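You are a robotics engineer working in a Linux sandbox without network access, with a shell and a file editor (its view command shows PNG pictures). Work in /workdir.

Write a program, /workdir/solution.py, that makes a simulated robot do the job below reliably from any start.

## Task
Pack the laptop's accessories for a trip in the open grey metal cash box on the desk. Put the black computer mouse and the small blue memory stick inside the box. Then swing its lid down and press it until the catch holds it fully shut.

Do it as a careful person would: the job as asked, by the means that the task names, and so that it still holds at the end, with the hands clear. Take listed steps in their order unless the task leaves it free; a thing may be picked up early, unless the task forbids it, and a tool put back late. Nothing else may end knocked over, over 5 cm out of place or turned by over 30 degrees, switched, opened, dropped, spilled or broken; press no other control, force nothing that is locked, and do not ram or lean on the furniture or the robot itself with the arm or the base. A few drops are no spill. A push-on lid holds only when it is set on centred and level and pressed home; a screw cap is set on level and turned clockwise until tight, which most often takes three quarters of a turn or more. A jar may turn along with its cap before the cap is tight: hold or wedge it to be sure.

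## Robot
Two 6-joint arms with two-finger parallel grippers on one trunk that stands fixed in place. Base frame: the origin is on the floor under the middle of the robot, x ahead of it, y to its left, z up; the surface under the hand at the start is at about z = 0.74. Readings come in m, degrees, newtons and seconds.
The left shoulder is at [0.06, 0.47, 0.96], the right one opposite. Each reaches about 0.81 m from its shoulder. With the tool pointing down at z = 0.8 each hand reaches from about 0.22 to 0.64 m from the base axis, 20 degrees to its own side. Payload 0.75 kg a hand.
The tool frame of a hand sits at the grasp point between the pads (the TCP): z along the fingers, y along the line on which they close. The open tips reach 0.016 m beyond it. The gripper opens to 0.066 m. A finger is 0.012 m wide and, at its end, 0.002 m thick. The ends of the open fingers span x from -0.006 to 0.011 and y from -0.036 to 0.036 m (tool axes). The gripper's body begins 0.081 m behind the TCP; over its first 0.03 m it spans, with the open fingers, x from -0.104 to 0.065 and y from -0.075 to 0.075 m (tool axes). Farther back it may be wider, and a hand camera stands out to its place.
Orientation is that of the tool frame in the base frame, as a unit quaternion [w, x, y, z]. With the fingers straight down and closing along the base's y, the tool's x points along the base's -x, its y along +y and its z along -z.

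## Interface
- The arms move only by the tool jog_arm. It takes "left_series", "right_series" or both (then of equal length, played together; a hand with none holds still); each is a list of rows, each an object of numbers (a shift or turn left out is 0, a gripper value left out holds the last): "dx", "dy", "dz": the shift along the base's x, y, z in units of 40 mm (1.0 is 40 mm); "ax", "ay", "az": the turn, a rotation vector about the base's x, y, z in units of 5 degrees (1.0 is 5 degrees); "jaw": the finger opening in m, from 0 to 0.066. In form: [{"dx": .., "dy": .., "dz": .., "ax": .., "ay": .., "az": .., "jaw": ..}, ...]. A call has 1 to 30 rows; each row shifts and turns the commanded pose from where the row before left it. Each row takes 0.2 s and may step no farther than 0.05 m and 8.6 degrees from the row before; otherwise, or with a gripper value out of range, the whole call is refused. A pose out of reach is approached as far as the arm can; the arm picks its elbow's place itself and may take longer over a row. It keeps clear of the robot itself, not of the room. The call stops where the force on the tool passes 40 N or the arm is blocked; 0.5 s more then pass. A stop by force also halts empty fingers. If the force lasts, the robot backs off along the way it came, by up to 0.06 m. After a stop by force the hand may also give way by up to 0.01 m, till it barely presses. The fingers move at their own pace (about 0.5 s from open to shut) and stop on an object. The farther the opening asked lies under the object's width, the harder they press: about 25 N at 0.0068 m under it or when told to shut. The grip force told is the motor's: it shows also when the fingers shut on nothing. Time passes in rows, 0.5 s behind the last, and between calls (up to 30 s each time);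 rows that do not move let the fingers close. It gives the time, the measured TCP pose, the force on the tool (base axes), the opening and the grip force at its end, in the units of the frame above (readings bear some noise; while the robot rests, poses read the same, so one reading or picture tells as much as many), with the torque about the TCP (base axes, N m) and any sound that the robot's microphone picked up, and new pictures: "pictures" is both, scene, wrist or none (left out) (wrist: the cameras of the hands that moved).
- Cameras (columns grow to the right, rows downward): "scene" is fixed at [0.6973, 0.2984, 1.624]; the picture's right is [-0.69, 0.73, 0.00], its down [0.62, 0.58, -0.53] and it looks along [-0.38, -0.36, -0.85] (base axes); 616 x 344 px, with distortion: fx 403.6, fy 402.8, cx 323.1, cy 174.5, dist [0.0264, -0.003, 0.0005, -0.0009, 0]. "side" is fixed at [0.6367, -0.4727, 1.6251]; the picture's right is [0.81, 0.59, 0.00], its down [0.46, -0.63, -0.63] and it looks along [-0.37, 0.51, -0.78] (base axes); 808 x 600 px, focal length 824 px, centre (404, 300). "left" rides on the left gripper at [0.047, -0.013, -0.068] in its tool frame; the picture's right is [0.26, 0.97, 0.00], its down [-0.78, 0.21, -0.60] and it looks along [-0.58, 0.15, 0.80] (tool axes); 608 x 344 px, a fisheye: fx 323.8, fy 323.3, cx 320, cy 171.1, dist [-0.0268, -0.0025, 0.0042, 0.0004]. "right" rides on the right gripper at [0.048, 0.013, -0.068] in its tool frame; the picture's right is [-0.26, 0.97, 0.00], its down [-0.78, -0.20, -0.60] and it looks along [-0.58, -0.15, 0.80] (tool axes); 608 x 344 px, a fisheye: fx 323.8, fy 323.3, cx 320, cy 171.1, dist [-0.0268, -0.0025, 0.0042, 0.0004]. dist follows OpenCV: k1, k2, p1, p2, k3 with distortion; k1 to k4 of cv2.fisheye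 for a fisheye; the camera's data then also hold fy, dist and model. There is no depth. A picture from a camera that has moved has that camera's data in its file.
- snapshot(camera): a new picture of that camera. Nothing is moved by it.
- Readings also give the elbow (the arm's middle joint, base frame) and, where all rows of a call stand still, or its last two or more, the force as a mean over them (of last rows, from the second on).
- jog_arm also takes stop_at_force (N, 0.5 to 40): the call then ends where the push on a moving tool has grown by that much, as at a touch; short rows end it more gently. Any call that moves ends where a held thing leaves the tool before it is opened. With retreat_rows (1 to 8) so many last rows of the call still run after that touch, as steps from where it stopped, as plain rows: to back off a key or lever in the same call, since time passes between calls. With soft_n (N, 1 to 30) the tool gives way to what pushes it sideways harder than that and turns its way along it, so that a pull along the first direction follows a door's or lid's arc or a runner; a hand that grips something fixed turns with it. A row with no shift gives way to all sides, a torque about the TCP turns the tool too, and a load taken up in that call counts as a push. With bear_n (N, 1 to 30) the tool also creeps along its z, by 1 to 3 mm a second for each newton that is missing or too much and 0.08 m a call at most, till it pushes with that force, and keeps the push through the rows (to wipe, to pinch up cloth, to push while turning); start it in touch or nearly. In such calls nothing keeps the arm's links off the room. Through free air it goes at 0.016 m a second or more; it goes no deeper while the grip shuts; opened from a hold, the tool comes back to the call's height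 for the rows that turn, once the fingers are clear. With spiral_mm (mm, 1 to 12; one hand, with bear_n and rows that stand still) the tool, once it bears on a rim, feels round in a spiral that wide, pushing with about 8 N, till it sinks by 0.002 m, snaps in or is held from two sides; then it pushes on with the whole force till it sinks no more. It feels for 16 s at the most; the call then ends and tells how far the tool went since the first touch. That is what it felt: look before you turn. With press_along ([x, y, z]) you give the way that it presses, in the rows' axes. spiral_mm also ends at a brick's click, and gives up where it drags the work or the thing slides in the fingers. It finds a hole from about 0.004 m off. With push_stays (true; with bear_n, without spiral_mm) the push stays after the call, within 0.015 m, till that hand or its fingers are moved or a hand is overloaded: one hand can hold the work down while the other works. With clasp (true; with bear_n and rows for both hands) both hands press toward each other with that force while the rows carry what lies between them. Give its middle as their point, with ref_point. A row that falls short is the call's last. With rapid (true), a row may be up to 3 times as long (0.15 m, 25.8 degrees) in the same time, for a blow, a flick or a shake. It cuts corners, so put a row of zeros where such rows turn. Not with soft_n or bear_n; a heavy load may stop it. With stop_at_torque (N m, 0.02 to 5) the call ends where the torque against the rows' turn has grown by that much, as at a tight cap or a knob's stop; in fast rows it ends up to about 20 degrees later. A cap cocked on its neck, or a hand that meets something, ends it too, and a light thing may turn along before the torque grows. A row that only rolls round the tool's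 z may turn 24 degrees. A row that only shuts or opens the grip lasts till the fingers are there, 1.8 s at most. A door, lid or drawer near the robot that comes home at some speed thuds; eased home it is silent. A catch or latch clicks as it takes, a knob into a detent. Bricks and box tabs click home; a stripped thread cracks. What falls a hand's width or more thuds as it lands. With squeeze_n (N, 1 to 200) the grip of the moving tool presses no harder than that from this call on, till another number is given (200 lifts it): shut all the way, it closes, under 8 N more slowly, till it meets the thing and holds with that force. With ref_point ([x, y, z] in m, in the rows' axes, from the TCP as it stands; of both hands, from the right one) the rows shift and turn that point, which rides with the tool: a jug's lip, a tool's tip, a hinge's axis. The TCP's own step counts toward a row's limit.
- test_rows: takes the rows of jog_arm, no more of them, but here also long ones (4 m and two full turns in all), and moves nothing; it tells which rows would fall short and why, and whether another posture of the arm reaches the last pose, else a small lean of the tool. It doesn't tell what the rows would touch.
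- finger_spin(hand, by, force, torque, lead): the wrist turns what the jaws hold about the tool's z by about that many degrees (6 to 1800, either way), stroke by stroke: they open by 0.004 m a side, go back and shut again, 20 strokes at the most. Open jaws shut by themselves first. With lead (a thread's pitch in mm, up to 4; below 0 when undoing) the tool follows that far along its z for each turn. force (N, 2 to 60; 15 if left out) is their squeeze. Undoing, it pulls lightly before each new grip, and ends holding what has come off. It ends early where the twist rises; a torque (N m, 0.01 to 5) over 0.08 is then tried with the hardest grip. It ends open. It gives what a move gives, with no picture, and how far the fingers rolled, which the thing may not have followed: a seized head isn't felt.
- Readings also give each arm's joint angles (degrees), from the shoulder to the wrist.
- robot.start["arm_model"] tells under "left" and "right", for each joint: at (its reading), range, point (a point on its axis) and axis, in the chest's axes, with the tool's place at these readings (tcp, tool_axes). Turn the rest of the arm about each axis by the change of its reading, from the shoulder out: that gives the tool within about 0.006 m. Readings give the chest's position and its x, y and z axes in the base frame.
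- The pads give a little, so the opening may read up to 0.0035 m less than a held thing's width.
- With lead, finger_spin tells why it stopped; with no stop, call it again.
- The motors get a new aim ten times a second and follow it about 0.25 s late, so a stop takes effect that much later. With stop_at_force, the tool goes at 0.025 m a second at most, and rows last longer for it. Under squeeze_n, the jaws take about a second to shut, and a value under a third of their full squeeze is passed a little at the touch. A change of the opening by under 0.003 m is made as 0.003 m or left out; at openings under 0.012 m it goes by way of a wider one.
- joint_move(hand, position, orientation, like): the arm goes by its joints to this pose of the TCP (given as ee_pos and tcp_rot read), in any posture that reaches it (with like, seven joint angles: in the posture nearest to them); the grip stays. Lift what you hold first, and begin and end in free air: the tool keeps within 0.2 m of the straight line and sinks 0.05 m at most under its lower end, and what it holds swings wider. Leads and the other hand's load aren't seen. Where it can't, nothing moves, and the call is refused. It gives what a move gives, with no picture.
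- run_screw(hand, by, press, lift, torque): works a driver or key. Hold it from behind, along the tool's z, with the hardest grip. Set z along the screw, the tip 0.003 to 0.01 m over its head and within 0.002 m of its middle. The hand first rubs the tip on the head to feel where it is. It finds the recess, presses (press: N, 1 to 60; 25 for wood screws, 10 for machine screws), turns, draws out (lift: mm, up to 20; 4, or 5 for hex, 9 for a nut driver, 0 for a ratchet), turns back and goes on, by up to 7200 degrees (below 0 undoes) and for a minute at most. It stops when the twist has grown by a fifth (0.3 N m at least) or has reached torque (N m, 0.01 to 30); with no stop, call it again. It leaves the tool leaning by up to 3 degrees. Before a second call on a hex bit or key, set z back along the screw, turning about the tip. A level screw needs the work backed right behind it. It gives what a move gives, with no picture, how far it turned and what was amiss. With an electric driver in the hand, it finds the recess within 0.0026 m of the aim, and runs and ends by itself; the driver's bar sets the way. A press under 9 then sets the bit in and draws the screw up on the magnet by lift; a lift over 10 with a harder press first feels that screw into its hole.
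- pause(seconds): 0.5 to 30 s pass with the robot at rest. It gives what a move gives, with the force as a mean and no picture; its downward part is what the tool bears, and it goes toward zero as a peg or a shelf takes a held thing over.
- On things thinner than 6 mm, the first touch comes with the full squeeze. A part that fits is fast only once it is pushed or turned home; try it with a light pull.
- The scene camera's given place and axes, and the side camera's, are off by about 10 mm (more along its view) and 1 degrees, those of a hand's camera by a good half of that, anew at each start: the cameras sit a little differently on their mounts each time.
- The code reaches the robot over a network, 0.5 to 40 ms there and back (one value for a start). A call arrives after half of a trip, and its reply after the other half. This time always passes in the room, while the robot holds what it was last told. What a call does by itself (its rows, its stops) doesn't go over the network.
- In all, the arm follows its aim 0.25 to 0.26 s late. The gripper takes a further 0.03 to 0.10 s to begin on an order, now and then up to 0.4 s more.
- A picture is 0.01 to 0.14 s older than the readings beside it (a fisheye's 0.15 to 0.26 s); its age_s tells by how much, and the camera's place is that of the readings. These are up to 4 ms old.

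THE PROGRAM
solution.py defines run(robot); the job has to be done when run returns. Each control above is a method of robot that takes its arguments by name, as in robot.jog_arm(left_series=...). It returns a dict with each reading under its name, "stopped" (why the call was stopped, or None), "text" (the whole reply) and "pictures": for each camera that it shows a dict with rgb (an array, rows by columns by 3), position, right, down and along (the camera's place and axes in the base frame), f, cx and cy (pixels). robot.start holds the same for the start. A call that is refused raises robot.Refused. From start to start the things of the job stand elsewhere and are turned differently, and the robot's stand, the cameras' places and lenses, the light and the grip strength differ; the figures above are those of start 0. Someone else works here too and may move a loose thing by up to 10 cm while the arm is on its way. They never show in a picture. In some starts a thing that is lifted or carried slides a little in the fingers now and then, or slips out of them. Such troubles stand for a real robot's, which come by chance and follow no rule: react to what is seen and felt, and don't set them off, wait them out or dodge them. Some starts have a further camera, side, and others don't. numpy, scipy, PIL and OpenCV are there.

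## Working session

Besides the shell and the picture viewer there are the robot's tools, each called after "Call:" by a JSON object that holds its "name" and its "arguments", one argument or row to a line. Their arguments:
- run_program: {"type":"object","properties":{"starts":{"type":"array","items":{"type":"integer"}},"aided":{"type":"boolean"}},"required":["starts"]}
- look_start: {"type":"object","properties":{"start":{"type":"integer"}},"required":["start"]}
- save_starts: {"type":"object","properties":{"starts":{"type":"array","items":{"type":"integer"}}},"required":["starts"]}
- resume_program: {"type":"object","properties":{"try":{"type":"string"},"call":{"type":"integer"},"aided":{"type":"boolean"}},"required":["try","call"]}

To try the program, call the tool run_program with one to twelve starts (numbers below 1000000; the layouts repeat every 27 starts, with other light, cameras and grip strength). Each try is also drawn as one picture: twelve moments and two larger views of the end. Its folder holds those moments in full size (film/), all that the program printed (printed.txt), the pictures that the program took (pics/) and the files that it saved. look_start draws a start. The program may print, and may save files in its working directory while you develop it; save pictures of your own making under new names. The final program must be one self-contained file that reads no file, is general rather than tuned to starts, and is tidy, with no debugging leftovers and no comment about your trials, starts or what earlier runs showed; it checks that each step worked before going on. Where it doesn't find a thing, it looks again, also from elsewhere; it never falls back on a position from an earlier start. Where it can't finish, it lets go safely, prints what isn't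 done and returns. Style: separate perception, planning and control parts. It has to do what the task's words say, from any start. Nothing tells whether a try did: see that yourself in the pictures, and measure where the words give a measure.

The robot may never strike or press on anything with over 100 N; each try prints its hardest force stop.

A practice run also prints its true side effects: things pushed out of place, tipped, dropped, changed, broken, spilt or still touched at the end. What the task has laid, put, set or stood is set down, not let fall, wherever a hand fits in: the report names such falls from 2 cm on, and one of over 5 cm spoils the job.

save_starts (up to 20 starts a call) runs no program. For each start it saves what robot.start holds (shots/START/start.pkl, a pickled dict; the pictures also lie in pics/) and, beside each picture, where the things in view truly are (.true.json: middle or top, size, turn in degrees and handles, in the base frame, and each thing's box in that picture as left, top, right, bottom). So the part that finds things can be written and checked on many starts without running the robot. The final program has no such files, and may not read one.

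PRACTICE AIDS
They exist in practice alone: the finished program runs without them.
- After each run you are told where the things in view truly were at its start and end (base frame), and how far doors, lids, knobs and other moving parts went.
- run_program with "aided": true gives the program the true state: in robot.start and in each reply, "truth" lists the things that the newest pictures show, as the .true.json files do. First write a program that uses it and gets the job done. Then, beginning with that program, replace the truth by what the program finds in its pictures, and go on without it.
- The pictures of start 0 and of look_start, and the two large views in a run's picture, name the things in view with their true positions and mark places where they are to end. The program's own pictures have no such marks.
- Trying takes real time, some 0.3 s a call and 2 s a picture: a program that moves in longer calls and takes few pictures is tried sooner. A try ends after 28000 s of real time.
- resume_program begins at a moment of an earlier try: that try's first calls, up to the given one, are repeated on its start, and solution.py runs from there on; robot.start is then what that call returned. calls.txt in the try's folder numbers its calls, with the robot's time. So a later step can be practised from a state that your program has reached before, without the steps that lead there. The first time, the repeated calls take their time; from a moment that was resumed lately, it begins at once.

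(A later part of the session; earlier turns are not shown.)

```bash
cd /workdir/dev; cat parts/00_head.py parts/10_geom.py parts/15_models.py
```

```text
"""Pack the mouse and the memory stick into the cash box and shut its lid.

Parts: geometry (cameras, arm model), perception (fitting shapes to pictures),
planning (grasps, places, paths), control (moving the arms) and the job itself.
Lengths are in metres and angles in radians unless a name says otherwise.
"""
import copy
from collections import namedtuple

import cv2
import numpy as np
from scipy import ndimage
from scipy.spatial.transform import Rotation

DESK_Z = 0.74
HANDS = ("left", "right")
UP = np.array([0.0, 0.0, 1.0])
DEG = np.pi / 180
DBG = lambda *a: None


# =============================================================================
# Geometry
# =============================================================================

def turn(vector):
    """Rotation matrix (or matrices) of a rotation vector."""
    vector = np.asarray(vector, float)
    return Rotation.from_rotvec(vector.reshape(-1, 3)).as_matrix().reshape(vector.shape + (3,))


def turn_about(axis, angle):
    """Rotation matrix (or matrices) about coordinate axis 0, 1 or 2."""
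    i, j = (axis + 1) % 3, (axis + 2) % 3
    R = np.zeros(np.shape(angle) + (3, 3))
    R[..., axis, axis] = 1
    R[..., i, i] = R[..., j, j] = np.cos(angle)
    R[..., j, i] = np.sin(angle)
    R[..., i, j] = -R[..., j, i]
    return R


def turn_vector(matrix):
    return Rotation.from_matrix(matrix).as_rotvec()


def unit(vectors):
    return vectors / (np.linalg.norm(vectors, axis=-1, keepdims=True) + 1e-12)


def wrap(angle, period=2 * np.pi):
    return (angle + period / 2) % period - period / 2


def grid(*axes):
    """All combinations of the axes' values, one to a row."""
    return np.stack(np.meshgrid(*axes, indexing="ij"), -1).reshape(-1, len(axes))


def placed(points, spot):
    """Points of a thing's own frame in the base frame; spot is (x, y, yaw) on the desk."""
    spot = np.asarray(spot, float)
    origin = np.concatenate([spot[..., :2], np.full(spot.shape[:-1] + (1,), DESK_Z)], -1)
    return points @ np.swapaxes(turn_about(2, spot[..., 2]), -1, -2) + origin[..., None, :]


def unplaced(points, spot):
    """Points of the base frame in the frame of a thing that stands at spot."""
    return (points - [spot[0], spot[1], DESK_Z]) @ turn_about(2, spot[2])


class Pose(namedtuple("Pose", "p R")):
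    """Place and orientation of a tool; p and R may hold many poses along their first axes."""

    def shifted(self, shift):
        return Pose(self.p + shift, self.R)

    def pick(self, index):
        return Pose(self.p[index], self.R[index])

    def carry(self, points):
        return points @ np.swapaxes(self.R, -1, -2) + self.p[..., None, :]


class Blocks(namedtuple("Blocks", "centres axes halves roundings")):
    """Rounded rectangular solids."""

    @classmethod
    def spanning(cls, point, *ranges, rounding=0.0015):
        """The block that point(a, b, c) sweeps over three ranges."""
        ranges = np.array(ranges, float)
        middle = ranges.mean(1)
        axes = np.column_stack([point(*(middle + step)) - point(*middle) for step in np.eye(3)])
        return cls(point(*middle)[None], axes[None], np.ptp(ranges, axis=1)[None] / 2, np.array([rounding]))

    @classmethod
    def joined(cls, parts):
        return cls(*map(np.concatenate, zip(*parts)))

    def at(self, spot):
        return Blocks(placed(self.centres, spot), turn_about(2, spot[2]) @ self.axes, self.halves, self.roundings)

    def distance(self, points):
        flat = points.reshape(-1, 3).T.astype(np.float32)
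        nearest = np.ones(flat.shape[1], np.float32)
        for centre, axes, half, rounding in zip(*(np.float32(part) for part in self)):
            beyond = np.abs(axes.T @ flat - (centre @ axes)[:, None]) - half[:, None]
            outside = np.sqrt(np.sum(np.maximum(beyond, 0) ** 2, 0))
            nearest = np.minimum(nearest, outside + np.minimum(beyond.max(0), 0) - rounding)
        return nearest.reshape(points.shape[:-1])

    def hide(self, points, eyes):
        """Whether a block lies between each point and its eye."""
        start = np.einsum("...ki,kij->...kj", points[..., None, :] - self.centres, self.axes)
        way = np.einsum("...i,kij->...kj", eyes - points, self.axes) + 1e-12
        reach = (self.halves + self.roundings[:, None] / 2) / np.abs(way)
        enter, leave = np.max(-start / way - reach, -1), np.min(-start / way + reach, -1)
        return np.any((enter < leave) & (leave > 0) & (enter < 1), -1)


class Camera:
    """A lens at a place; the columns of axes are its right, down and viewing directions.

    Its errors are reckoned as a turn about its pivot and a shift.
    """

    def __init__(self, data):
        self.position = self.pivot = np.array(data["position"], float)
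        u, _, vt = np.linalg.svd(np.column_stack([data["right"], data["down"], data["along"]]))
        self.axes = u @ vt
        self.focal = np.array([data["f"], data.get("fy", data["f"])])
        self.centre = np.array([data["cx"], data["cy"]])
        self.fisheye = data.get("model") == "fisheye"
        self.dist = np.zeros(5)
        if data.get("dist") is not None:
            self.dist[:len(data["dist"])] = data["dist"]
        self.size = np.array(data["rgb"].shape[1::-1])

    def at(self, position, axes, pivot):
        other = copy.copy(self)
        other.position, other.axes, other.pivot = position, axes, pivot
        return other

    def nudged(self, change):
        """The camera turned by change[:3] and shifted by change[3:]; change may hold many."""
        R, pivot = turn(change[..., :3]), self.pivot + change[..., 3:]
        return self.at(pivot + R @ (self.position - self.pivot), R @ self.axes, pivot)

    def _bend(self, angle):
        k, t = self.dist, angle * angle
        return angle * (1 + t * (k[0] + t * (k[1] + t * (k[2] + t * k[3]))))

    def project_own(self, points):
        """Pixels of points given in the camera's own axes."""
        x, y, z = points[..., 0], points[..., 1], points[..., 2]
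        if self.fisheye:
            r = np.hypot(x, y) + 1e-9
            scale = self._bend(np.minimum(np.arctan2(r, z), 1.6)) / r
            u, v = x * scale, y * scale
        else:
            k, z = self.dist, np.maximum(z, 1e-3)
            u, v = np.clip(x / z, -2, 2), np.clip(y / z, -2, 2)
            r2 = u * u + v * v
            scale = 1 + r2 * (k[0] + r2 * (k[1] + r2 * k[4]))
            u, v = (u * scale + 2 * k[2] * u * v + k[3] * (r2 + 2 * u * u),
                    v * scale + 2 * k[3] * u * v + k[2] * (r2 + 2 * v * v))
        return np.stack([u, v], -1) * self.focal + self.centre

    def project(self, points):
        position = self.position[:, None] if self.position.ndim > 1 else self.position
        return self.project_own((points - position) @ self.axes)

    def rays(self, pixels):
        """Unit directions, in the base frame, in which the pixels look."""
        flat = (np.asarray(pixels, float) - self.centre) / self.focal
        guess = flat
        for _ in range(6):
            if self.fisheye:
                angle = np.linalg.norm(guess, axis=-1, keepdims=True) + 1e-9
                own = np.concatenate([guess * np.sin(angle) / angle, np.cos(angle)], -1)
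            else:
                own = np.concatenate([guess, np.ones_like(guess[..., :1])], -1)
            guess = guess + flat - (self.project_own(own) - self.centre) / self.focal
        return unit(own) @ self.axes.T

    def on_level(self, pixels, z):
        """Where the pixels' rays meet the level z (far off if they never do)."""
        rays = self.rays(pixels)
        return self.position + rays * ((z - self.position[2]) / np.minimum(rays[..., 2:], -1e-3))

    def shows(self, pixels, margin=0):
        return np.all((pixels >= margin) & (pixels <= self.size - 1 - margin), axis=-1)


class ArmModel:
    """Closed-form kinematics of one arm, elbow up and wrist bent downward.

    Joints: azimuth, rise of the upper arm, rise of the forearm, forearm roll,
    wrist bend and tool roll. The hand is truly turned by tilt, a rotation vector
    in the arm's plane of work, from where its motors read it.
    """
    TOOL_AXES = np.array([[0.0, 0.0, 1.0], [0.0, 1.0, 0.0], [-1.0, 0.0, 0.0]])

    def __init__(self, model, chest):
        points = np.array(model["point"]) + chest
        shoulder, elbow, wrist = points[1], points[3], points[5]
        self.shoulder = shoulder
        self.upper = np.linalg.norm(elbow - shoulder)
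        self.fore = np.linalg.norm(wrist - elbow)
        self.hand = np.linalg.norm(np.array(model["tcp"]) + chest - wrist)
        rise = np.arcsin((elbow - shoulder)[2] / self.upper)
        self.lowest_rise = rise - (model["range"][1][1] - model["at"][1]) * DEG
        self.most_bend = model["range"][5][1] * DEG
        self.most_roll = model["range"][6][1] * DEG
        self.tilt = np.zeros(3)

    def heading(self, position):
        offset = position - self.shoulder
        return turn_about(2, np.arctan2(offset[..., 1], offset[..., 0]))

    def _tilted(self, pose, tilt):
        heading = self.heading(pose.p)
        return Pose(pose.p, heading @ turn(tilt) @ np.swapaxes(heading, -1, -2) @ pose.R)

    def as_true(self, reading):
        return self._tilted(reading, self.tilt)

    def as_read(self, pose):
        return self._tilted(pose, -self.tilt)

    def _forearm_axes(self, azimuth, rise):
        return turn_about(2, azimuth) @ turn_about(1, -rise)

    def joints(self, pose):
        pose = self.as_read(pose)
        offset = pose.p - self.hand * pose.R[..., 2] - self.shoulder
        span = np.clip(np.linalg.norm(offset, axis=-1), 0.05, None)
        azimuth = np.arctan2(offset[..., 1], offset[..., 0])
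        rise = np.arcsin(np.clip(offset[..., 2] / span, -1, 1))
        a, b = self.upper, self.fore
        upper = rise + np.arccos(np.clip((a * a + span * span - b * b) / (2 * a * span), -1, 1))
        fore = rise - np.arccos(np.clip((b * b + span * span - a * a) / (2 * b * span), -1, 1))
        m = np.swapaxes(self._forearm_axes(azimuth, fore), -1, -2) @ pose.R @ self.TOOL_AXES.T
        return np.stack([azimuth, upper, fore, np.arctan2(m[..., 1, 0], -m[..., 2, 0]),
                         np.arccos(np.clip(m[..., 0, 0], -1, 1)),
                         np.arctan2(m[..., 0, 1], m[..., 0, 2])], -1)

    def elbow_and_wrist(self, joints):
        elbow = self.shoulder + self.upper * self._forearm_axes(joints[..., 0], joints[..., 1])[..., 0]
        return elbow, elbow + self.fore * self._forearm_axes(joints[..., 0], joints[..., 2])[..., 0]

    def pose(self, joints):
        R = (self._forearm_axes(joints[..., 0], joints[..., 2]) @ turn_about(0, joints[..., 3])
             @ turn_about(1, joints[..., 4]) @ turn_about(0, joints[..., 5]) @ self.TOOL_AXES)
        return self.as_true(Pose(self.elbow_and_wrist(joints)[1] + self.hand * R[..., 2], R))

    def slack(self, joints):
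        """The angle that is left before the first joint limit or singular posture."""
        elbow_bend = joints[..., 1] - joints[..., 2]
        return np.min([joints[..., 1] - self.lowest_rise,
                       (elbow_bend - 18 * DEG) / 2,
                       150 * DEG - elbow_bend,
                       110 * DEG - np.abs(joints[..., 3]),
                       joints[..., 4] - 12 * DEG,
                       self.most_bend - joints[..., 4],
                       (self.most_roll - np.abs(joints[..., 5])) / 3], axis=0)


# =============================================================================
# Models of the hand and of the things on the desk
# =============================================================================

TIP = np.array([0.0025, 0.0, 0.016])  # the point between the fingertips, in the tool frame
FULL_OPEN = 0.066
# Spheres (x, y, z, radius) in the tool frame; a finger's y counts from its inner face.
FINGER = np.array([[0.0027, 0.001, 0.012, 0.004], [0.001, 0.005, 0.000, 0.008], [0.0, 0.009, -0.016, 0.012],
                   [-0.002, 0.014, -0.036, 0.018], [-0.003, 0.016, -0.062, 0.023]])
PALM = np.array([[x, y, -0.100, 0.021] for x in (-0.017, 0.017) for y in (-0.057, -0.02, 0.02, 0.057)]
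                + [[0.047, 0, -0.076, 0.026], [-0.081, 0, -0.103, 0.028], [-0.081, 0, -0.126, 0.028],
                   [-0.045, 0, -0.125, 0.025], [0, 0, -0.15, 0.042], [0, 0, -0.2, 0.04]])

BOX_HALF_LENGTH, BOX_FRONT, BOX_BACK = 0.1237, -0.0843, 0.0812  # box frame: x along the hinge, y toward it
BOX_RIM, BOX_FLOOR = 0.053, 0.004
LID_OPEN, LID_LENGTH, LID_THICK = 105 * DEG, 0.1683, 0.0212


def hand_spheres(opening):
    """The spheres of a hand, the two fingertips first."""
    finger = FINGER + [0, opening / 2, 0, 0]
    return np.concatenate([np.stack([finger, finger * [1, -1, 1, 1]], 1).reshape(-1, 4), PALM])


def arm_spheres(model, joints, spheres):
    """Centres and radii of the given spheres of the tool frame and of the forearm."""
    elbow, wrist = model.elbow_and_wrist(joints)
    forearm = wrist[..., None, :] + np.linspace(0.17, 1, 6)[:, None] * (elbow - wrist)[..., None, :]
    return (np.concatenate([model.pose(joints).carry(spheres[:, :3]), forearm], -2),
            np.r_[spheres[:, 3], [0.038] * 6])


def upright(x, y, z):
    return np.stack(np.broadcast_arrays(x, y, z), -1)


def hinged(pivot_y, pivot_z, angle):
    """Maps (along the hinge, out from it, through the leaf) of a lid into its thing's frame."""
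    return lambda along, out, through: upright(along, pivot_y - out * np.cos(angle) + through * np.sin(angle),
                                               pivot_z + out * np.sin(angle) + through * np.cos(angle))


def box_lid(angle):
    return hinged(0.086, 0.054, angle)


def rectangle(point, half, low, high, level, trim=0.012):
    """The four sides, short of their corners, of a rectangle mapped by point(a, b, level)."""
    return ([(point(-half + trim, b, level), point(half - trim, b, level)) for b in (low, high)]
            + [(point(a, low + trim, level), point(a, high - trim, level)) for a in (-half, half)])


def tray(point, half, low, high, bottom, rim, inset=0.002):
    """The bottom and the four walls of a tray mapped by point(a, b, c), just within its edges."""
    half, low, high = half - inset, low + inset, high - inset
    bottom, rim = np.array([bottom, rim]) + np.sign(rim - bottom) * inset * np.array([1, -1])
    return ([Blocks.spanning(point, (a, a), (low, high), (bottom, rim)) for a in (-half, half)]
            + [Blocks.spanning(point, (-half, half), (b, b), (bottom, rim)) for b in (low, high)]
            + [Blocks.spanning(point, (-half, half), (low, high), (bottom, bottom))])


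class Shape:
    """A thing that is known by its edges: points on them, what hides them and what must not be touched.

    search gives the steps, in place and in degrees of yaw, at which it is looked for.
    """

    def __init__(self, name, edges, hiding, bulk, footprint, search, spacing=0.011):
        points, tangents = [], []
        for start, end in np.array(edges, float):
            count = int(np.linalg.norm(end - start) / spacing) + 1
            points.append(start + np.outer((np.arange(count) + 0.5) / count, end - start))
            tangents.append(np.tile(unit(end - start), (count, 1)))
        self.name, self.points, self.tangents = name, np.concatenate(points), np.concatenate(tangents)
        self.hiding, self.bulk = Blocks.joined(hiding), Blocks.joined(bulk)
        self.footprint = grid([-1, 1], [-1, 1], [0]) * [*footprint, 0]
        self.step, self.yaws = search[0], np.arange(0, 360, search[1]) * DEG

    def visible_edges(self, spot, eye):
        """Points and tangents, in the thing's own frame, that can be seen from the eye."""
        free = ~self.hiding.hide(self.points, unplaced(eye, spot))
        return self.points[free], self.tangents[free]


def box_shape(angle):
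    half, lid = BOX_HALF_LENGTH, box_lid(angle)
    edges = (rectangle(upright, half, BOX_FRONT, BOX_BACK, BOX_RIM)
             + rectangle(upright, half - 0.001, BOX_FRONT + 0.001, BOX_BACK - 0.001, 0.004)
             + rectangle(lid, half - 0.0018, 0.0024, LID_LENGTH, LID_THICK))
    if angle > 0:
        edges += rectangle(lid, half, 0.0024, LID_LENGTH, -0.001)
        edges += rectangle(upright, half - 0.0053, BOX_FRONT + 0.0053, BOX_BACK - 0.0053, 0.003)
    body = tray(upright, half, BOX_FRONT, BOX_BACK, -0.001, BOX_RIM, 0.0025)
    slab = Blocks.spanning(lid, (-half, half), (0, LID_LENGTH + 0.003), (0, LID_THICK))
    handle = Blocks.spanning(lid, (-0.05, 0.05), (0.08, 0.09), (LID_THICK, 0.038))
    return Shape("cash box", edges, body + tray(lid, half, 0.0024, LID_LENGTH, LID_THICK, -0.002, 0.003),
                 body[:4] + [slab, handle], (half, BOX_BACK), (0.02, 10))


def laptop_shape():
    half, depth, top, screen = 0.172, 0.12, 0.016, hinged(0.121, 0.021, 113 * DEG)
    edges = (rectangle(upright, half, -depth, depth, top) + rectangle(upright, 0.15, -0.037, 0.083, top)
             + rectangle(upright, 0.05, -0.111, -0.051, top) + rectangle(screen, half, 0, 0.24, 0)[1:])
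    leaf = Blocks.spanning(screen, (0.003 - half, half - 0.003), (0, 0.237), (0.002, 0.002))
    bulk = [Blocks.spanning(upright, (-half, half), (-depth, depth), (0, top), rounding=0.002),
            Blocks.spanning(screen, (-half, half), (0, 0.24), (0, 0.006), rounding=0.008)]
    return Shape("laptop", edges, [leaf], bulk, (half, depth), (0.03, 10), spacing=0.016)


def mug_shape():
    radius, rim = 0.043, 0.095
    around = np.linspace(0, 2 * np.pi, 25)
    ring = upright(radius * np.cos(around), radius * np.sin(around), rim)
    pens = Blocks.spanning(upright, (0, 0), (0, 0), (0.02, 0.135), rounding=0.035)
    cup = Blocks.spanning(upright, (-0.012, 0.012), (-0.012, 0.012), (0, 0.065), rounding=0.042)
    return Shape("mug", list(zip(ring, ring[1:])), [Blocks.spanning(upright, (-0.02, 0.02), (-0.02, 0.02), (0, 0.08))],
                 [pens, cup], (0.03, 0.03), (0.01, 360), spacing=0.012)


def stand_shape():
    half, profile = 0.033, [(-0.029, 0.002), (0.048, 0.002), (-0.012, 0.085), (-0.052, 0.056)]
    edges = [(upright(-half, *corner), upright(half, *corner)) for corner in profile]
    plates = []
    for start, end in zip(profile, profile[1:]):
        edges += [(upright(side, *start), upright(side, *end)) for side in (-half, half)]
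        run, rise = np.subtract(end, start)
        plates.append(Blocks.spanning(hinged(*start, np.arctan2(rise, -run)), (0.003 - half, half - 0.003),
                                      (0.003, np.hypot(run, rise) - 0.003), (0, 0)))
    bulk = Blocks.spanning(upright, (-half, half), (-0.05, 0.05), (0, 0.086), rounding=0.005)
    return Shape("phone stand", edges, plates, [bulk], (half, 0.03), (0.015, 24))


OPEN_BOX, SHUT_BOX = box_shape(LID_OPEN), box_shape(0.0)
BYSTANDERS = (laptop_shape(), mug_shape(), stand_shape())


class Thing:
    """A small dome on a flat base that is known by its outline; its frame has x along its length.

    shade turns a colour picture into one in which the thing is dark. The fingers go round it
    at the given opening, and hold it well at its waist, where they stop at firm_grip or wider.
    """
    WAIST = 0.005

    def __init__(self, name, half, squareness, shade, reach, opening, firm_grip):
        self.name, self.half, self.shade = name, np.array(half), shade
        self.opening, self.firm_grip = opening, firm_grip
        around, up = grid(np.arange(0, 360, 5), np.arange(0, 86, 5)).T * DEG
        plan, profile = (np.sign(circle) * np.abs(circle) ** (2 / power) for circle, power in zip(
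            (np.array([np.cos(around), np.sin(around)]), np.array([np.cos(up), np.sin(up)])), squareness))
        self.surface = upright(*(plan * profile[0]), 2 * profile[1]) * half
        self.bulk = Blocks.spanning(upright, (half[1] - reach, reach - half[1]), (0, 0), (0, 2 * half[2] - half[1]),
                                    rounding=half[1])
        self.spheres = np.array([[x, 0, half[2], half[1]] for x in np.linspace(-1, 1, 3) * (reach - half[1])])

    def outline(self, camera, state, count=48):
        """Points of the thing's own frame on its outline, and its outward normals in the picture.

        state is x, y, yaw and the height of its underside over the desk.
        """
        pixels = camera.project(self.lying(self.surface, state))
        corners = cv2.convexHull(pixels.astype(np.float32), returnPoints=False)[:, 0]
        corners = np.r_[corners, corners[0]]
        sides = np.diff(pixels[corners], axis=0)
        length = np.r_[0, np.cumsum(np.linalg.norm(sides, axis=1))]
        at = np.interp((np.arange(count) + 0.5) / count * length[-1], length, np.arange(len(corners)))
        side, share = at.astype(int), at[:, None] % 1
        points = (1 - share) * self.surface[corners[side]] + share * self.surface[corners[side + 1]]
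        return points, unit(sides[side, ::-1] * [1, -1])

    @staticmethod
    def lying(points, state):
        return placed(points, state[:3]) + state[3] * UP


MOUSE = Thing("computer mouse", (0.0525, 0.030, 0.017), (2, 2.3), lambda rgb: rgb.mean(2),
              reach=0.0525, opening=FULL_OPEN, firm_grip=0.058)
STICK = Thing("memory stick", (0.019, 0.009, 0.0045), (12, 10),
              lambda rgb: 120 * np.minimum((rgb[..., 0] + 12) / (rgb[..., 2] + 12), 1) ** 2,
              reach=0.031, opening=0.036, firm_grip=0.007)
```

```bash
cd /workdir/dev; cat parts/20_views.py parts/22_shapes.py parts/24_things.py parts/30_desk.py
```

```text
# =============================================================================
# Perception: pictures, edges and the hand cameras
# =============================================================================

def sample(image, pixels, smooth=True):
    """Values of an image at pixels of any shape; zero outside the image."""
    flat = pixels.reshape(-1, 2).astype(np.float32)
    padded = np.resize(flat, (len(flat) // 1024 + 1, 1024, 2)) if len(flat) else np.zeros((1, 1, 2), np.float32)
    values = cv2.remap(image, padded, None, cv2.INTER_LINEAR if smooth else cv2.INTER_NEAREST)
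    return values.reshape((-1,) + image.shape[2:])[:len(flat)].reshape(pixels.shape[:-1] + image.shape[2:])


def normals_in_picture(camera, points, tangents):
    """Pixels of points on edges, and the edges' unit normals there."""
    pixels = camera.project(points)
    along = unit(camera.project(points + 0.001 * tangents) - pixels)
    return pixels, np.stack([-along[..., 1], along[..., 0]], -1)


def robust_fit(residuals, start, prior, spread, steps=3):
    """Gauss-Newton fit that discounts residuals beyond 1; returns parameters and covariance."""
    x = np.array(start, float)
    information = np.diag(1 / spread ** 2) if np.ndim(spread) == 1 else np.linalg.inv(spread)
    for _ in range(steps):
        r = residuals(x)
        jacobian = np.stack([(residuals(x + step) - r) / 1e-5 for step in np.eye(len(x)) * 1e-5], -1)
        weighted = jacobian.T / (1 + r * r)
        normal = weighted @ jacobian + information
        x -= np.linalg.solve(normal, weighted @ r + information @ (x - prior))
    return x, np.linalg.inv(normal)


def dark_rim(grey, pixels, outward, reach):
    """Near each pixel, the sharpest step from dark to bright along its outward normal.

    Returns the steps' pixels and whether each is a clear one.
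    """
    offsets = np.arange(-reach - 2, reach + 2.1, 0.5)
    line = pixels[:, None] + offsets[:, None] * outward[:, None]
    values = sample(grey, line)
    inside, outside = values[:, :-8], values[:, 8:]
    rise = values[:, 6:-2] - values[:, 2:-6]
    contrast = (outside - inside) / (outside + inside + 15)
    best = np.argmax(rise * np.clip(contrast, 0, 0.4) * np.exp(-0.5 * (offsets[4:-4] / reach) ** 2), 1)
    rows = np.arange(len(pixels))
    return line[rows, best + 4], (contrast[rows, best] > 0.2) & (inside[rows, best] > 0)


def finger_edges(opening, back):
    """Outline of both fingers as a hand camera sees it: points, tangents and outward directions."""
    points, tangents, outward = [], [], []
    across = np.linspace(0.0013, 0.0072, 8)
    for side in (-1, 1):
        mirror = np.array([1, side, 1])
        for start, way, lengths, out in (
                ([-0.0022, 0, TIP[2]], [-0.354, 0.098, -1], back[::-1], [-1, 0, 0]),
                ([-0.0022, 0, TIP[2]], [1, 0, 0], across, [0, -1, 0]),
                ([0.0076, 0.0021, TIP[2]], [0.204, 0.426, -1], back, [1, 1, 0])):
            points.append((np.add(start, [0, opening / 2, 0]) + np.outer(lengths, way)) * mirror)
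            tangents.append(np.tile(way * mirror, (len(lengths), 1)))
            outward.append(np.tile(out * mirror, (len(lengths), 1)))
    return np.concatenate(points), unit(np.concatenate(tangents)), np.concatenate(outward)


class HandEye:
    """Where a hand's camera sits on the tool, measured on the outline of the open fingers."""
    SPREAD = np.array([0.008] * 3 + [0.005] * 3)

    def __init__(self, data, pose):
        given = Camera(data)
        position = (given.position - pose.p) @ pose.R
        self.nominal = given.at(position, pose.R.T @ given.axes, position)
        self.change = np.zeros(6)
        self.support = 0.0
        self.brightest = np.zeros(data["rgb"].shape[:2], np.float32)

    @property
    def mount(self):
        return self.nominal.nudged(self.change)

    def camera(self, pose):
        return self.mount.at(pose.p + pose.R @ self.mount.position, pose.R @ self.mount.axes, pose.p)

    def learn(self, rgb):
        """Adds a picture with empty, fully open fingers; only they are dark in all of these."""
        self.brightest = np.maximum(self.brightest, cv2.GaussianBlur(rgb.mean(2, dtype=np.float32), (0, 0), 0.7))
        points, tangents, outward = finger_edges(FULL_OPEN, np.linspace(0.002, 0.04, 14))
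        trials = [self._fit(change, points, tangents, outward)
                  for change in [self.change] + self._guesses(points, tangents, outward)]
        self.support, self.change = max(trials, key=lambda trial: trial[0])

    def _outline(self, camera, points, tangents, outward):
        pixels, normals = normals_in_picture(camera, points, tangents)
        facing = np.sum((camera.project(points + 0.001 * outward) - pixels) * normals, -1, keepdims=True)
        return pixels, normals * np.sign(facing)

    def _guesses(self, points, tangents, outward):
        if self.support > 0.9:
            return []
        shifts = grid(*[np.arange(-0.014, 0.0141, 0.00175)] * 3)
        pixels, normals = self._outline(self.nominal, points - shifts[:, None], tangents, outward)
        bright, dark = (sample(self.brightest, pixels + side * normals) for side in (5, -5))
        score = np.clip((bright - dark) / (bright + dark + 15), -0.2, 0.5).mean(1)
        return [np.r_[0, 0, 0, shifts[i]] for i in np.argsort(-score)[:3]]

    def _fit(self, change, points, tangents, outward):
        for reach in (9, 6, 4, 3):
            pixels, normals = self._outline(self.nominal.nudged(change), points, tangents, outward)
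            found, clear = dark_rim(self.brightest, pixels, normals, reach)

            def misses(x):
                return np.sum((self.nominal.nudged(x).project(points) - found) * normals, -1)[clear]
            change, _ = robust_fit(lambda x: misses(x) * 4 / reach, change, np.zeros(6), self.SPREAD)
        return np.sum(np.abs(misses(change)) < 1) / len(points), change

    def finger_mask(self, opening):
        """The part of the picture that the fingers hide, with a margin."""
        mask = np.zeros(self.brightest.shape, np.uint8)
        outline = self.mount.project(finger_edges(opening, np.linspace(0.001, 0.085, 24))[0])
        for finger in np.split(outline, 2):
            cv2.fillPoly(mask, [np.round(finger).astype(np.int32)], 1)
        margin = 9 if self.support > 0.5 else 31
        return cv2.dilate(mask, cv2.getStructuringElement(cv2.MORPH_ELLIPSE, (margin, margin)))


class View:
    """A picture with its camera, how far off that camera may be, and what is derived from it."""
    DIRECTIONS = 8

    def __init__(self, source, rgb, camera, spread, hidden):
        self.source, self.camera = source, camera
        self.spread = np.repeat(spread, 3)
        self.seen = 1 - hidden
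        self.rgb = cv2.GaussianBlur(rgb.astype(np.float32), (0, 0), 0.8)
        self.grey = self.rgb.mean(2) + 0.01
        tone = np.sqrt(self.rgb + 4)
        self.slopes = [cv2.Sobel(tone, -1, 1, 0) / 8, cv2.Sobel(tone, -1, 0, 1) / 8]
        self._edge_maps = {}

    def sees(self, pixels):
        return sample(self.seen, pixels, smooth=False) > 0

    def pixels_per_metre(self, point):
        return self.camera.focal[0] / np.linalg.norm(point - self.camera.position)

    def doubt(self, point):
        """About how far off this view may place a point."""
        return self.spread[3] + self.spread[0] * np.linalg.norm(point - self.camera.pivot)

    @staticmethod
    def _edge_strength(slope_x, slope_y, normals):
        across = np.linalg.norm(slope_x * normals[..., :1] + slope_y * normals[..., 1:], axis=-1)
        along = np.linalg.norm(slope_y * normals[..., :1] - slope_x * normals[..., 1:], axis=-1)
        return np.maximum(across - 1.5 * along, 0)

    def edge_near(self, pixels, normals, reach):
        """How well an edge with these normals runs within reach of the pixels (about 0 to 1)."""
        size = 2 * int(reach) + 1
        if size not in self._edge_maps:
            maps = []
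            for angle in np.arange(self.DIRECTIONS) * np.pi / self.DIRECTIONS:
                strength = self._edge_strength(*self.slopes, np.float32([np.cos(angle), np.sin(angle)]))
                strength = cv2.blur(strength / (strength + 0.4), (3, 3)) * self.seen
                maps.append(cv2.blur(cv2.dilate(strength, np.ones((size, size))), (size, size)))
            maps = np.array(maps)
            self._edge_maps[size] = (maps - 0.7 * maps.mean(0)) * self.seen
        direction = np.round(np.arctan2(normals[..., 1], normals[..., 0]) * self.DIRECTIONS / np.pi)
        column, row = np.moveaxis(np.clip(pixels + 0.5, 0, self.camera.size - 1).astype(int), -1, 0)
        return self._edge_maps[size][direction.astype(int) % self.DIRECTIONS, row, column] * self.camera.shows(pixels)

    def edge_along(self, pixels, normals, reach):
        """The most fitting edge on each normal: its pixel and a weight (0 where there is none)."""
        offsets = np.arange(-reach, reach + 0.1, 0.5)
        line = pixels[:, None] + offsets[:, None] * normals[:, None]
        strength = self._edge_strength(*(sample(slope, line) for slope in self.slopes), normals[:, None])
        strength *= self.sees(line) & (strength > 0.1)
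        peak = np.zeros(strength.shape, bool)
        peak[:, 1:-1] = (strength[:, 1:-1] >= strength[:, :-2]) & (strength[:, 1:-1] > strength[:, 2:])
        weight = peak * strength / (strength + 0.4)
        rows, best = np.arange(len(pixels)), np.argmax(weight * np.exp(-(offsets / reach) ** 2), 1)
        return line[rows, best], weight[rows, best]


def mask_spheres(mask, camera, centres, radii):
    """Marks where the camera sees these spheres."""
    for centre, radius in zip(centres, radii):
        depth = (centre - camera.position) @ camera.axes[:, 2]
        if depth > radius:
            pixel = np.round(camera.project(centre)).astype(int).tolist()
            cv2.circle(mask, pixel, int(camera.focal[0] * radius / depth), 1, -1)


def mask_blocks(mask, camera, blocks):
    """Marks where the camera sees these blocks."""
    for centre, axes, half, rounding in zip(*blocks):
        points = centre + (grid(*[np.linspace(-1, 1, 4)] * 3) * (half + rounding)) @ axes.T
        pixels = camera.project(points[unit(points - camera.position) @ camera.axes[:, 2] > 0.3])
        if len(pixels):
            cv2.fillConvexPoly(mask, cv2.convexHull(np.round(pixels).astype(np.int32)), 1)


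# =============================================================================
# Perception: things with sharp edges
# =============================================================================

Fit = namedtuple("Fit", "spot changes supports")


def match_edges(shape, view, camera, spot, reach):
    """Pairs the visible edge points with the picture's edges."""
    points, tangents = shape.visible_edges(spot, camera.position)
    pixels, normals = normals_in_picture(camera, placed(points, spot), tangents @ turn_about(2, spot[2]).T)
    shown = view.sees(pixels) & camera.shows(pixels, 3)
    found, weights = view.edge_along(pixels[shown], normals[shown], reach)
    return points[shown], found, normals[shown], weights


def fit_shape(shape, views, spot, spot_spread, changes, reaches, prior=None):
    """Fits the thing's spot and the views' camera errors together.

    A view's support is the share of its edge points that match, less where few are in view.
    """
    x = np.concatenate([spot, *changes])
    prior = np.r_[spot if prior is None else prior, np.zeros(6 * len(views))]
    spread = np.concatenate([spot_spread] + [view.spread for view in views])

    def cameras(x):
        return [view.camera.nudged(change) for view, change in zip(views, x[3:].reshape(-1, 6))]

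    def misses(x):
        return [np.sum((camera.project(placed(points, x[:3])) - found) * normals, -1)
                for camera, (points, found, normals, _) in zip(cameras(x), matches)]

    for reach in reaches:
        matches = [match_edges(shape, view, camera, x[:3], reach) for view, camera in zip(views, cameras(x))]
        weights = np.concatenate([match[3] for match in matches])
        x, _ = robust_fit(lambda x: np.concatenate(misses(x)) * weights * 3.5 / reach, x, prior, spread, 2)
    supports = [np.sum(np.minimum(2 * match[3], 1) * (np.abs(miss) < 1.2)) / (len(miss) + len(shape.points) / 10)
                for match, miss in zip(matches, misses(x))]
    return Fit(x[:3], list(x[3:].reshape(-1, 6)), np.array(supports))


def edge_scores(view, camera, points, tangents, spots, reach):
    """How many of the edge points have a fitting edge near them, for each of many spots."""
    pixels = camera.project(placed(points, spots))
    along = camera.project(placed(points + 0.001 * tangents, spots)) - pixels
    return view.edge_near(pixels, np.stack([-along[..., 1], along[..., 0]], -1), reach).sum(-1)


def register(shape, view, spot, spot_spread, trials=2500, kept=5):
    """Fits one view to a thing whose spot is roughly known, from many starting guesses."""
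    rng = np.random.default_rng(0)
    points, tangents = (part[::2] for part in shape.visible_edges(spot, view.camera.position))
    spots = spot + rng.normal(size=(trials, 3)) * spot_spread
    changes = rng.normal(size=(trials, 6)) * view.spread
    reach = 5 if view.camera.fisheye else 2
    score = edge_scores(view, view.camera.nudged(changes), points, tangents, spots, reach)
    fits = [fit_shape(shape, [view], spots[i], spot_spread, [changes[i]],
                      (2.5 * reach, 2 * reach, 1.5 * reach, max(reach, 3), 3, 2.5), prior=spot)
            for i in np.argsort(-score)[:kept]]
    return max(fits, key=lambda fit: fit.supports[0])


def likely_spots(shape, views, zone, count, taken=None):
    """The spots in the zone (x and y ranges) at which the views show most of the shape's edges."""
    xs, ys = (np.arange(low, high + shape.step / 2, shape.step) for low, high in zone)
    middle = np.r_[np.mean(zone, 1), DESK_Z]
    every = len(shape.points) // 70 + 1
    total = np.zeros((len(shape.yaws), len(xs), len(ys)))
    for view in views:
        reach = max(0.45 * shape.step * view.pixels_per_metre(middle), 1)
        for layer, yaw in zip(total, shape.yaws):
            points, tangents = shape.visible_edges(np.r_[middle[:2], yaw], view.camera.position)
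            scores = edge_scores(view, view.camera, points[::every], tangents[::every], grid(xs, ys, [yaw]), reach)
            scores = scores.reshape(layer.shape)
            leeway = ndimage.maximum_filter(scores, 2 * round(view.doubt(middle) / shape.step) + 1)
            layer += np.maximum(0.3 * scores + 0.7 * leeway, 0) ** 2
    if taken is not None:
        total *= taken.distance(grid(xs, ys, [DESK_Z + 0.01])).reshape(total.shape[1:]) > 0.025
    peaks = np.argwhere(total == ndimage.maximum_filter(total, (3, 5, 5), mode=("wrap", "nearest", "nearest")))
    peaks = peaks[np.argsort(-total[tuple(peaks.T)])[:count]]
    return [np.array([xs[i], ys[j], shape.yaws[k]]) for k, i, j in peaks]


def mean_spot(spots, weights, period=2 * np.pi):
    spots = np.array(spots)
    yaw = spots[np.argmax(weights), 2]
    spots[:, 2] = yaw + wrap(spots[:, 2] - yaw, period)
    return np.average(spots, axis=0, weights=weights)


def find_box(shape, views, zone):
    """The spot of the box in views whose cameras may be far off, or None."""
    def trial(spot):
        fits = [register(shape, view, spot, np.array([0.012, 0.012, 4 * DEG]), kept=3) for view in views]
        merits = np.array([max(fit.supports[0] - 0.25, 1e-3) ** 2 for fit in fits])
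        return merits.sum(), mean_spot([fit.spot for fit in fits], merits)

    trials = [trial(spot) for spot in likely_spots(shape, views, zone, 4)]
    trials.append(trial(max(trials, key=lambda pair: pair[0])[1] + [0, 0, np.pi]))
    merit, spot = max(trials, key=lambda pair: pair[0])
    return spot if merit > 0.06 else None


def fit_box(shape, views, spot):
    """The views that show the box well, and their common fit; None if there are none."""
    fits = [register(shape, view, spot, np.full(3, 1e-3)) for view in views]
    good = [i for i, fit in enumerate(fits) if fit.supports[0] > 0.3]
    if not good:
        return None
    views = [views[i] for i in good]
    return views, fit_shape(shape, views, spot, np.array([0.03, 0.03, 0.2]), [fits[i].changes[0] for i in good],
                            (4, 3, 2.5))


def find_bystander(shape, views, zone, taken):
    """The spot of a laptop, mug or the like in views whose cameras are well known, or None."""
    best, most = None, 0.3
    for spot in likely_spots(shape, views, zone, 8, taken):
        fit = fit_shape(shape, views, spot, np.array([0.02, 0.02, 0.2]), [np.zeros(6)] * len(views), (14, 9, 5, 3))
        merit = np.sum(np.maximum(fit.supports - 0.25, 0) ** 2)
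        if merit > most:
            best, most = fit.spot, merit
        if most > 0.7:
            break
    return best


# =============================================================================
# Perception: the mouse and the stick
# =============================================================================

Sighting = namedtuple("Sighting", "state support doubt eye")


def fit_thing(thing, view, blocks, state, doubt, least_shown=0.75):
    """Fits the thing's outline, starting within about doubt of its place.

    Its distance is left free in the fit, and then follows from the level on which it lies.
    """
    camera, shade = view.camera, thing.shade(view.rgb).astype(np.float32)
    scale = view.pixels_per_metre(np.r_[state[:2], DESK_Z])
    blur = max(0.035 * thing.half[1] * scale, 1)  # in pixels; a glossy rim mirrors the desk
    x, spread = np.array(state, float), np.array([0.02, 0.02, 0.5, 0.008])
    for reach in np.maximum(doubt * scale * np.array([1.3, 1, 0.7, 0.4, 0.2, 0.1]), 2.5 * blur):
        points, normals = thing.outline(camera, x)
        lying = thing.lying(points, x)
        pixels = camera.project(lying)
        shown = view.sees(pixels) & camera.shows(pixels, 4) & ~blocks.hide(lying, camera.position)
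        found, clear = dark_rim(shade, pixels, blur * normals, reach / blur)

        def misses(x):
            return np.sum((camera.project(thing.lying(points, x)) - found) * normals, -1)[shown & clear]
        x, _ = robust_fit(lambda x: misses(x) * 3 / reach, x, state, spread)
    matching = np.sum(np.abs(misses(x)) < 0.7 * blur + 0.0004 * scale)
    middle = camera.project(upright(x[0], x[1], DESK_Z + x[3] + thing.half[2]))
    middle = camera.on_level(middle, DESK_Z + state[3] + thing.half[2])
    return Sighting(np.r_[middle[:2], x[2], state[3]], matching / max(shown.sum(), least_shown * len(points)),
                    view.doubt(middle), camera.position)


def dark_patches(thing, view, blocks, zone, count):
    """Spots in the zone where the picture, laid flat on the desk, has a dark patch of the thing's form."""
    cell = thing.half[1] / 5
    xs, ys = (np.arange(low, high, cell) for low, high in zone)
    pixels = view.camera.project(grid(xs, ys, [DESK_Z + thing.half[2]])).reshape(len(xs), len(ys), 2)
    shade = sample(thing.shade(view.rgb).astype(np.float32), pixels)
    around = cv2.morphologyEx(shade, cv2.MORPH_CLOSE, np.ones((21, 21)))
    darkness = np.clip(2.5 * (around - shade) / (around + 15) - 0.3, 0, 1) * view.sees(pixels)
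    radius = int(thing.half[0] / cell) + 5
    offsets = grid(*[np.arange(-radius, radius + 1) * cell] * 2, [0])
    yaws, scores = np.arange(0, 180, 15) * DEG, []
    for yaw in yaws:
        own = (offsets @ turn_about(2, yaw))[:, :2]
        inner, rim, outer = (np.linalg.norm(own / (thing.half[:2] + grown * cell), axis=1) < 1 for grown in (0, 2, 4.5))
        kernel = inner / inner.sum() - (outer & ~rim) / (outer & ~rim).sum()
        scores.append(cv2.filter2D(darkness.astype(np.float32), -1, kernel.reshape(2 * radius + 1, -1)))
    best = np.max(scores, 0)
    peaks = np.argwhere((best > 0.3) & (best == cv2.dilate(best, np.ones((15, 15)))))
    spots = [np.array([xs[i], ys[j], yaws[np.argmax([score[i, j] for score in scores])]])
             for i, j in peaks[np.argsort(-best[tuple(peaks.T)])]]
    return [spot for spot in spots
            if not blocks.hide(np.r_[spot[:2], DESK_Z + 2 * thing.half[2]], view.camera.position)][:count]


def sight_thing(thing, views, blocks, zone):
    """All places in the zone at which one of the views seems to show the thing."""
    sightings = [fit_thing(thing, view, blocks, np.r_[spot, 0], thing.half[1] / 2)
                 for view in views for spot in dark_patches(thing, view, blocks, zone, 3)]
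    return [sighting for sighting in sightings if sighting.support > 0.55]


def agreed_state(sightings, witnesses):
    """The state on which the sightings agree best, if they do so from that many viewpoints; else None."""
    best, most = None, 0.2
    for one in sightings:
        group = [other for other in sightings
                 if np.linalg.norm(other.state[:2] - one.state[:2]) < 0.01 + 1.5 * (one.doubt + other.doubt)]
        merit = sum(other.support - 0.5 for other in group)
        apart = [all(np.linalg.norm(other.eye - earlier.eye) > 0.06 for earlier in group[:i])
                 for i, other in enumerate(group)]
        if merit > most and sum(apart) >= witnesses:
            best, most = group, merit
    if best is None:
        return None
    return mean_spot([one.state for one in best], [one.support ** 4 / one.doubt ** 2 for one in best], np.pi)


# =============================================================================
# What is known about the desk
# =============================================================================

DESK_ZONE = ((0.17, 0.86), (-0.42, 0.55))  # x and y ranges in which things are looked for
DESK_TOP = Blocks.spanning(upright, (0.16, 0.9), (-0.8, 0.8), (DESK_Z - 0.1, DESK_Z), rounding=0)
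PLATFORM = Blocks.spanning(upright, (-0.4, 0.18), (-0.65, 0.65), (0.7, 0.83))  # what the arms stand on
CLEAR_Z = DESK_Z + 0.26  # nothing on or beside a desk is taken to stand taller than this


def unexplored(x_range, y_range, top=CLEAR_Z):
    return Blocks.spanning(upright, x_range, y_range, (DESK_Z, top))


def zone_around(spot, radius):
    return tuple((middle - radius, middle + radius) for middle in spot[:2])


class Desk:
    """Where the box, the things to pack and the bystanders are."""

    def __init__(self):
        self.box, self.box_shape = None, OPEN_BOX
        self.bystanders = {}
        self.things = {}
        self.stood_on = []  # places on which a thing has been seen to lie
        self.explored = False

    def standing(self):
        return [shape.bulk.at(spot) for shape, spot in self.bystanders.items()]

    def hiding(self):
        return Blocks.joined([self.box_shape.hiding.at(self.box)] + self.standing())

    def surroundings(self, without=None):
        """All that the arms keep clear of, but for the desk top and the box."""
        if not self.explored:
            return [PLATFORM, unexplored((0.16, 0.9), (-0.8, 0.8))]
        (low, high), farthest = DESK_ZONE[1], max([self.box[0] + 0.2] + [s[0] for s in self.bystanders.values()])
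        return ([PLATFORM, unexplored((0.3, 0.9), (-0.9, low - 0.08)), unexplored((0.3, 0.9), (high, 0.9)),
                 unexplored((farthest + 0.075, 1.2), (-0.9, 0.9), top=1.6)] + self.standing()
                + [thing.bulk.at(state[:3]) for thing, state in self.things.items()
                   if thing is not without and self.box_shape is OPEN_BOX])

    def obstacles(self, without=None):
        box = [self.box_shape.bulk.at(self.box)] if self.explored else []
        return Blocks.joined(self.surroundings(without) + box)

    def depth_in_box(self, places):
        """How far places (x, y) lie within the box's walls; below zero outside."""
        own = unplaced(upright(places[..., 0], places[..., 1], DESK_Z), self.box)
        return np.minimum(BOX_HALF_LENGTH - np.abs(own[..., 0]), BOX_BACK - np.abs(own[..., 1]))

    def is_packed(self, thing):
        """Whether the thing lies within the box's walls along its whole length."""
        if thing not in self.things:
            return False
        centres = placed(thing.spheres[:, :3], self.things[thing][:3])
        return self.depth_in_box(centres).min() > 0.75 * thing.half[1] - 0.008

    def unpacked(self):
        return [thing for thing in (MOUSE, STICK) if not self.is_packed(thing)]

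    def sure_places(self, margin):
        """Places outside the box that are surely on the desk: those between the things that stand on it."""
        corners = [placed(shape.footprint, spot)[:, :2]
                   for shape, spot in [(OPEN_BOX, self.box), *self.bystanders.items()]]
        hull = cv2.convexHull(np.vstack(corners + self.stood_on).astype(np.float32))
        places = grid(*(np.arange(low, high, 0.025) for low, high in DESK_ZONE))
        within = np.array([cv2.pointPolygonTest(hull, place.tolist(), True) > margin for place in places])
        return places[within & (self.depth_in_box(places) < 0)]
```

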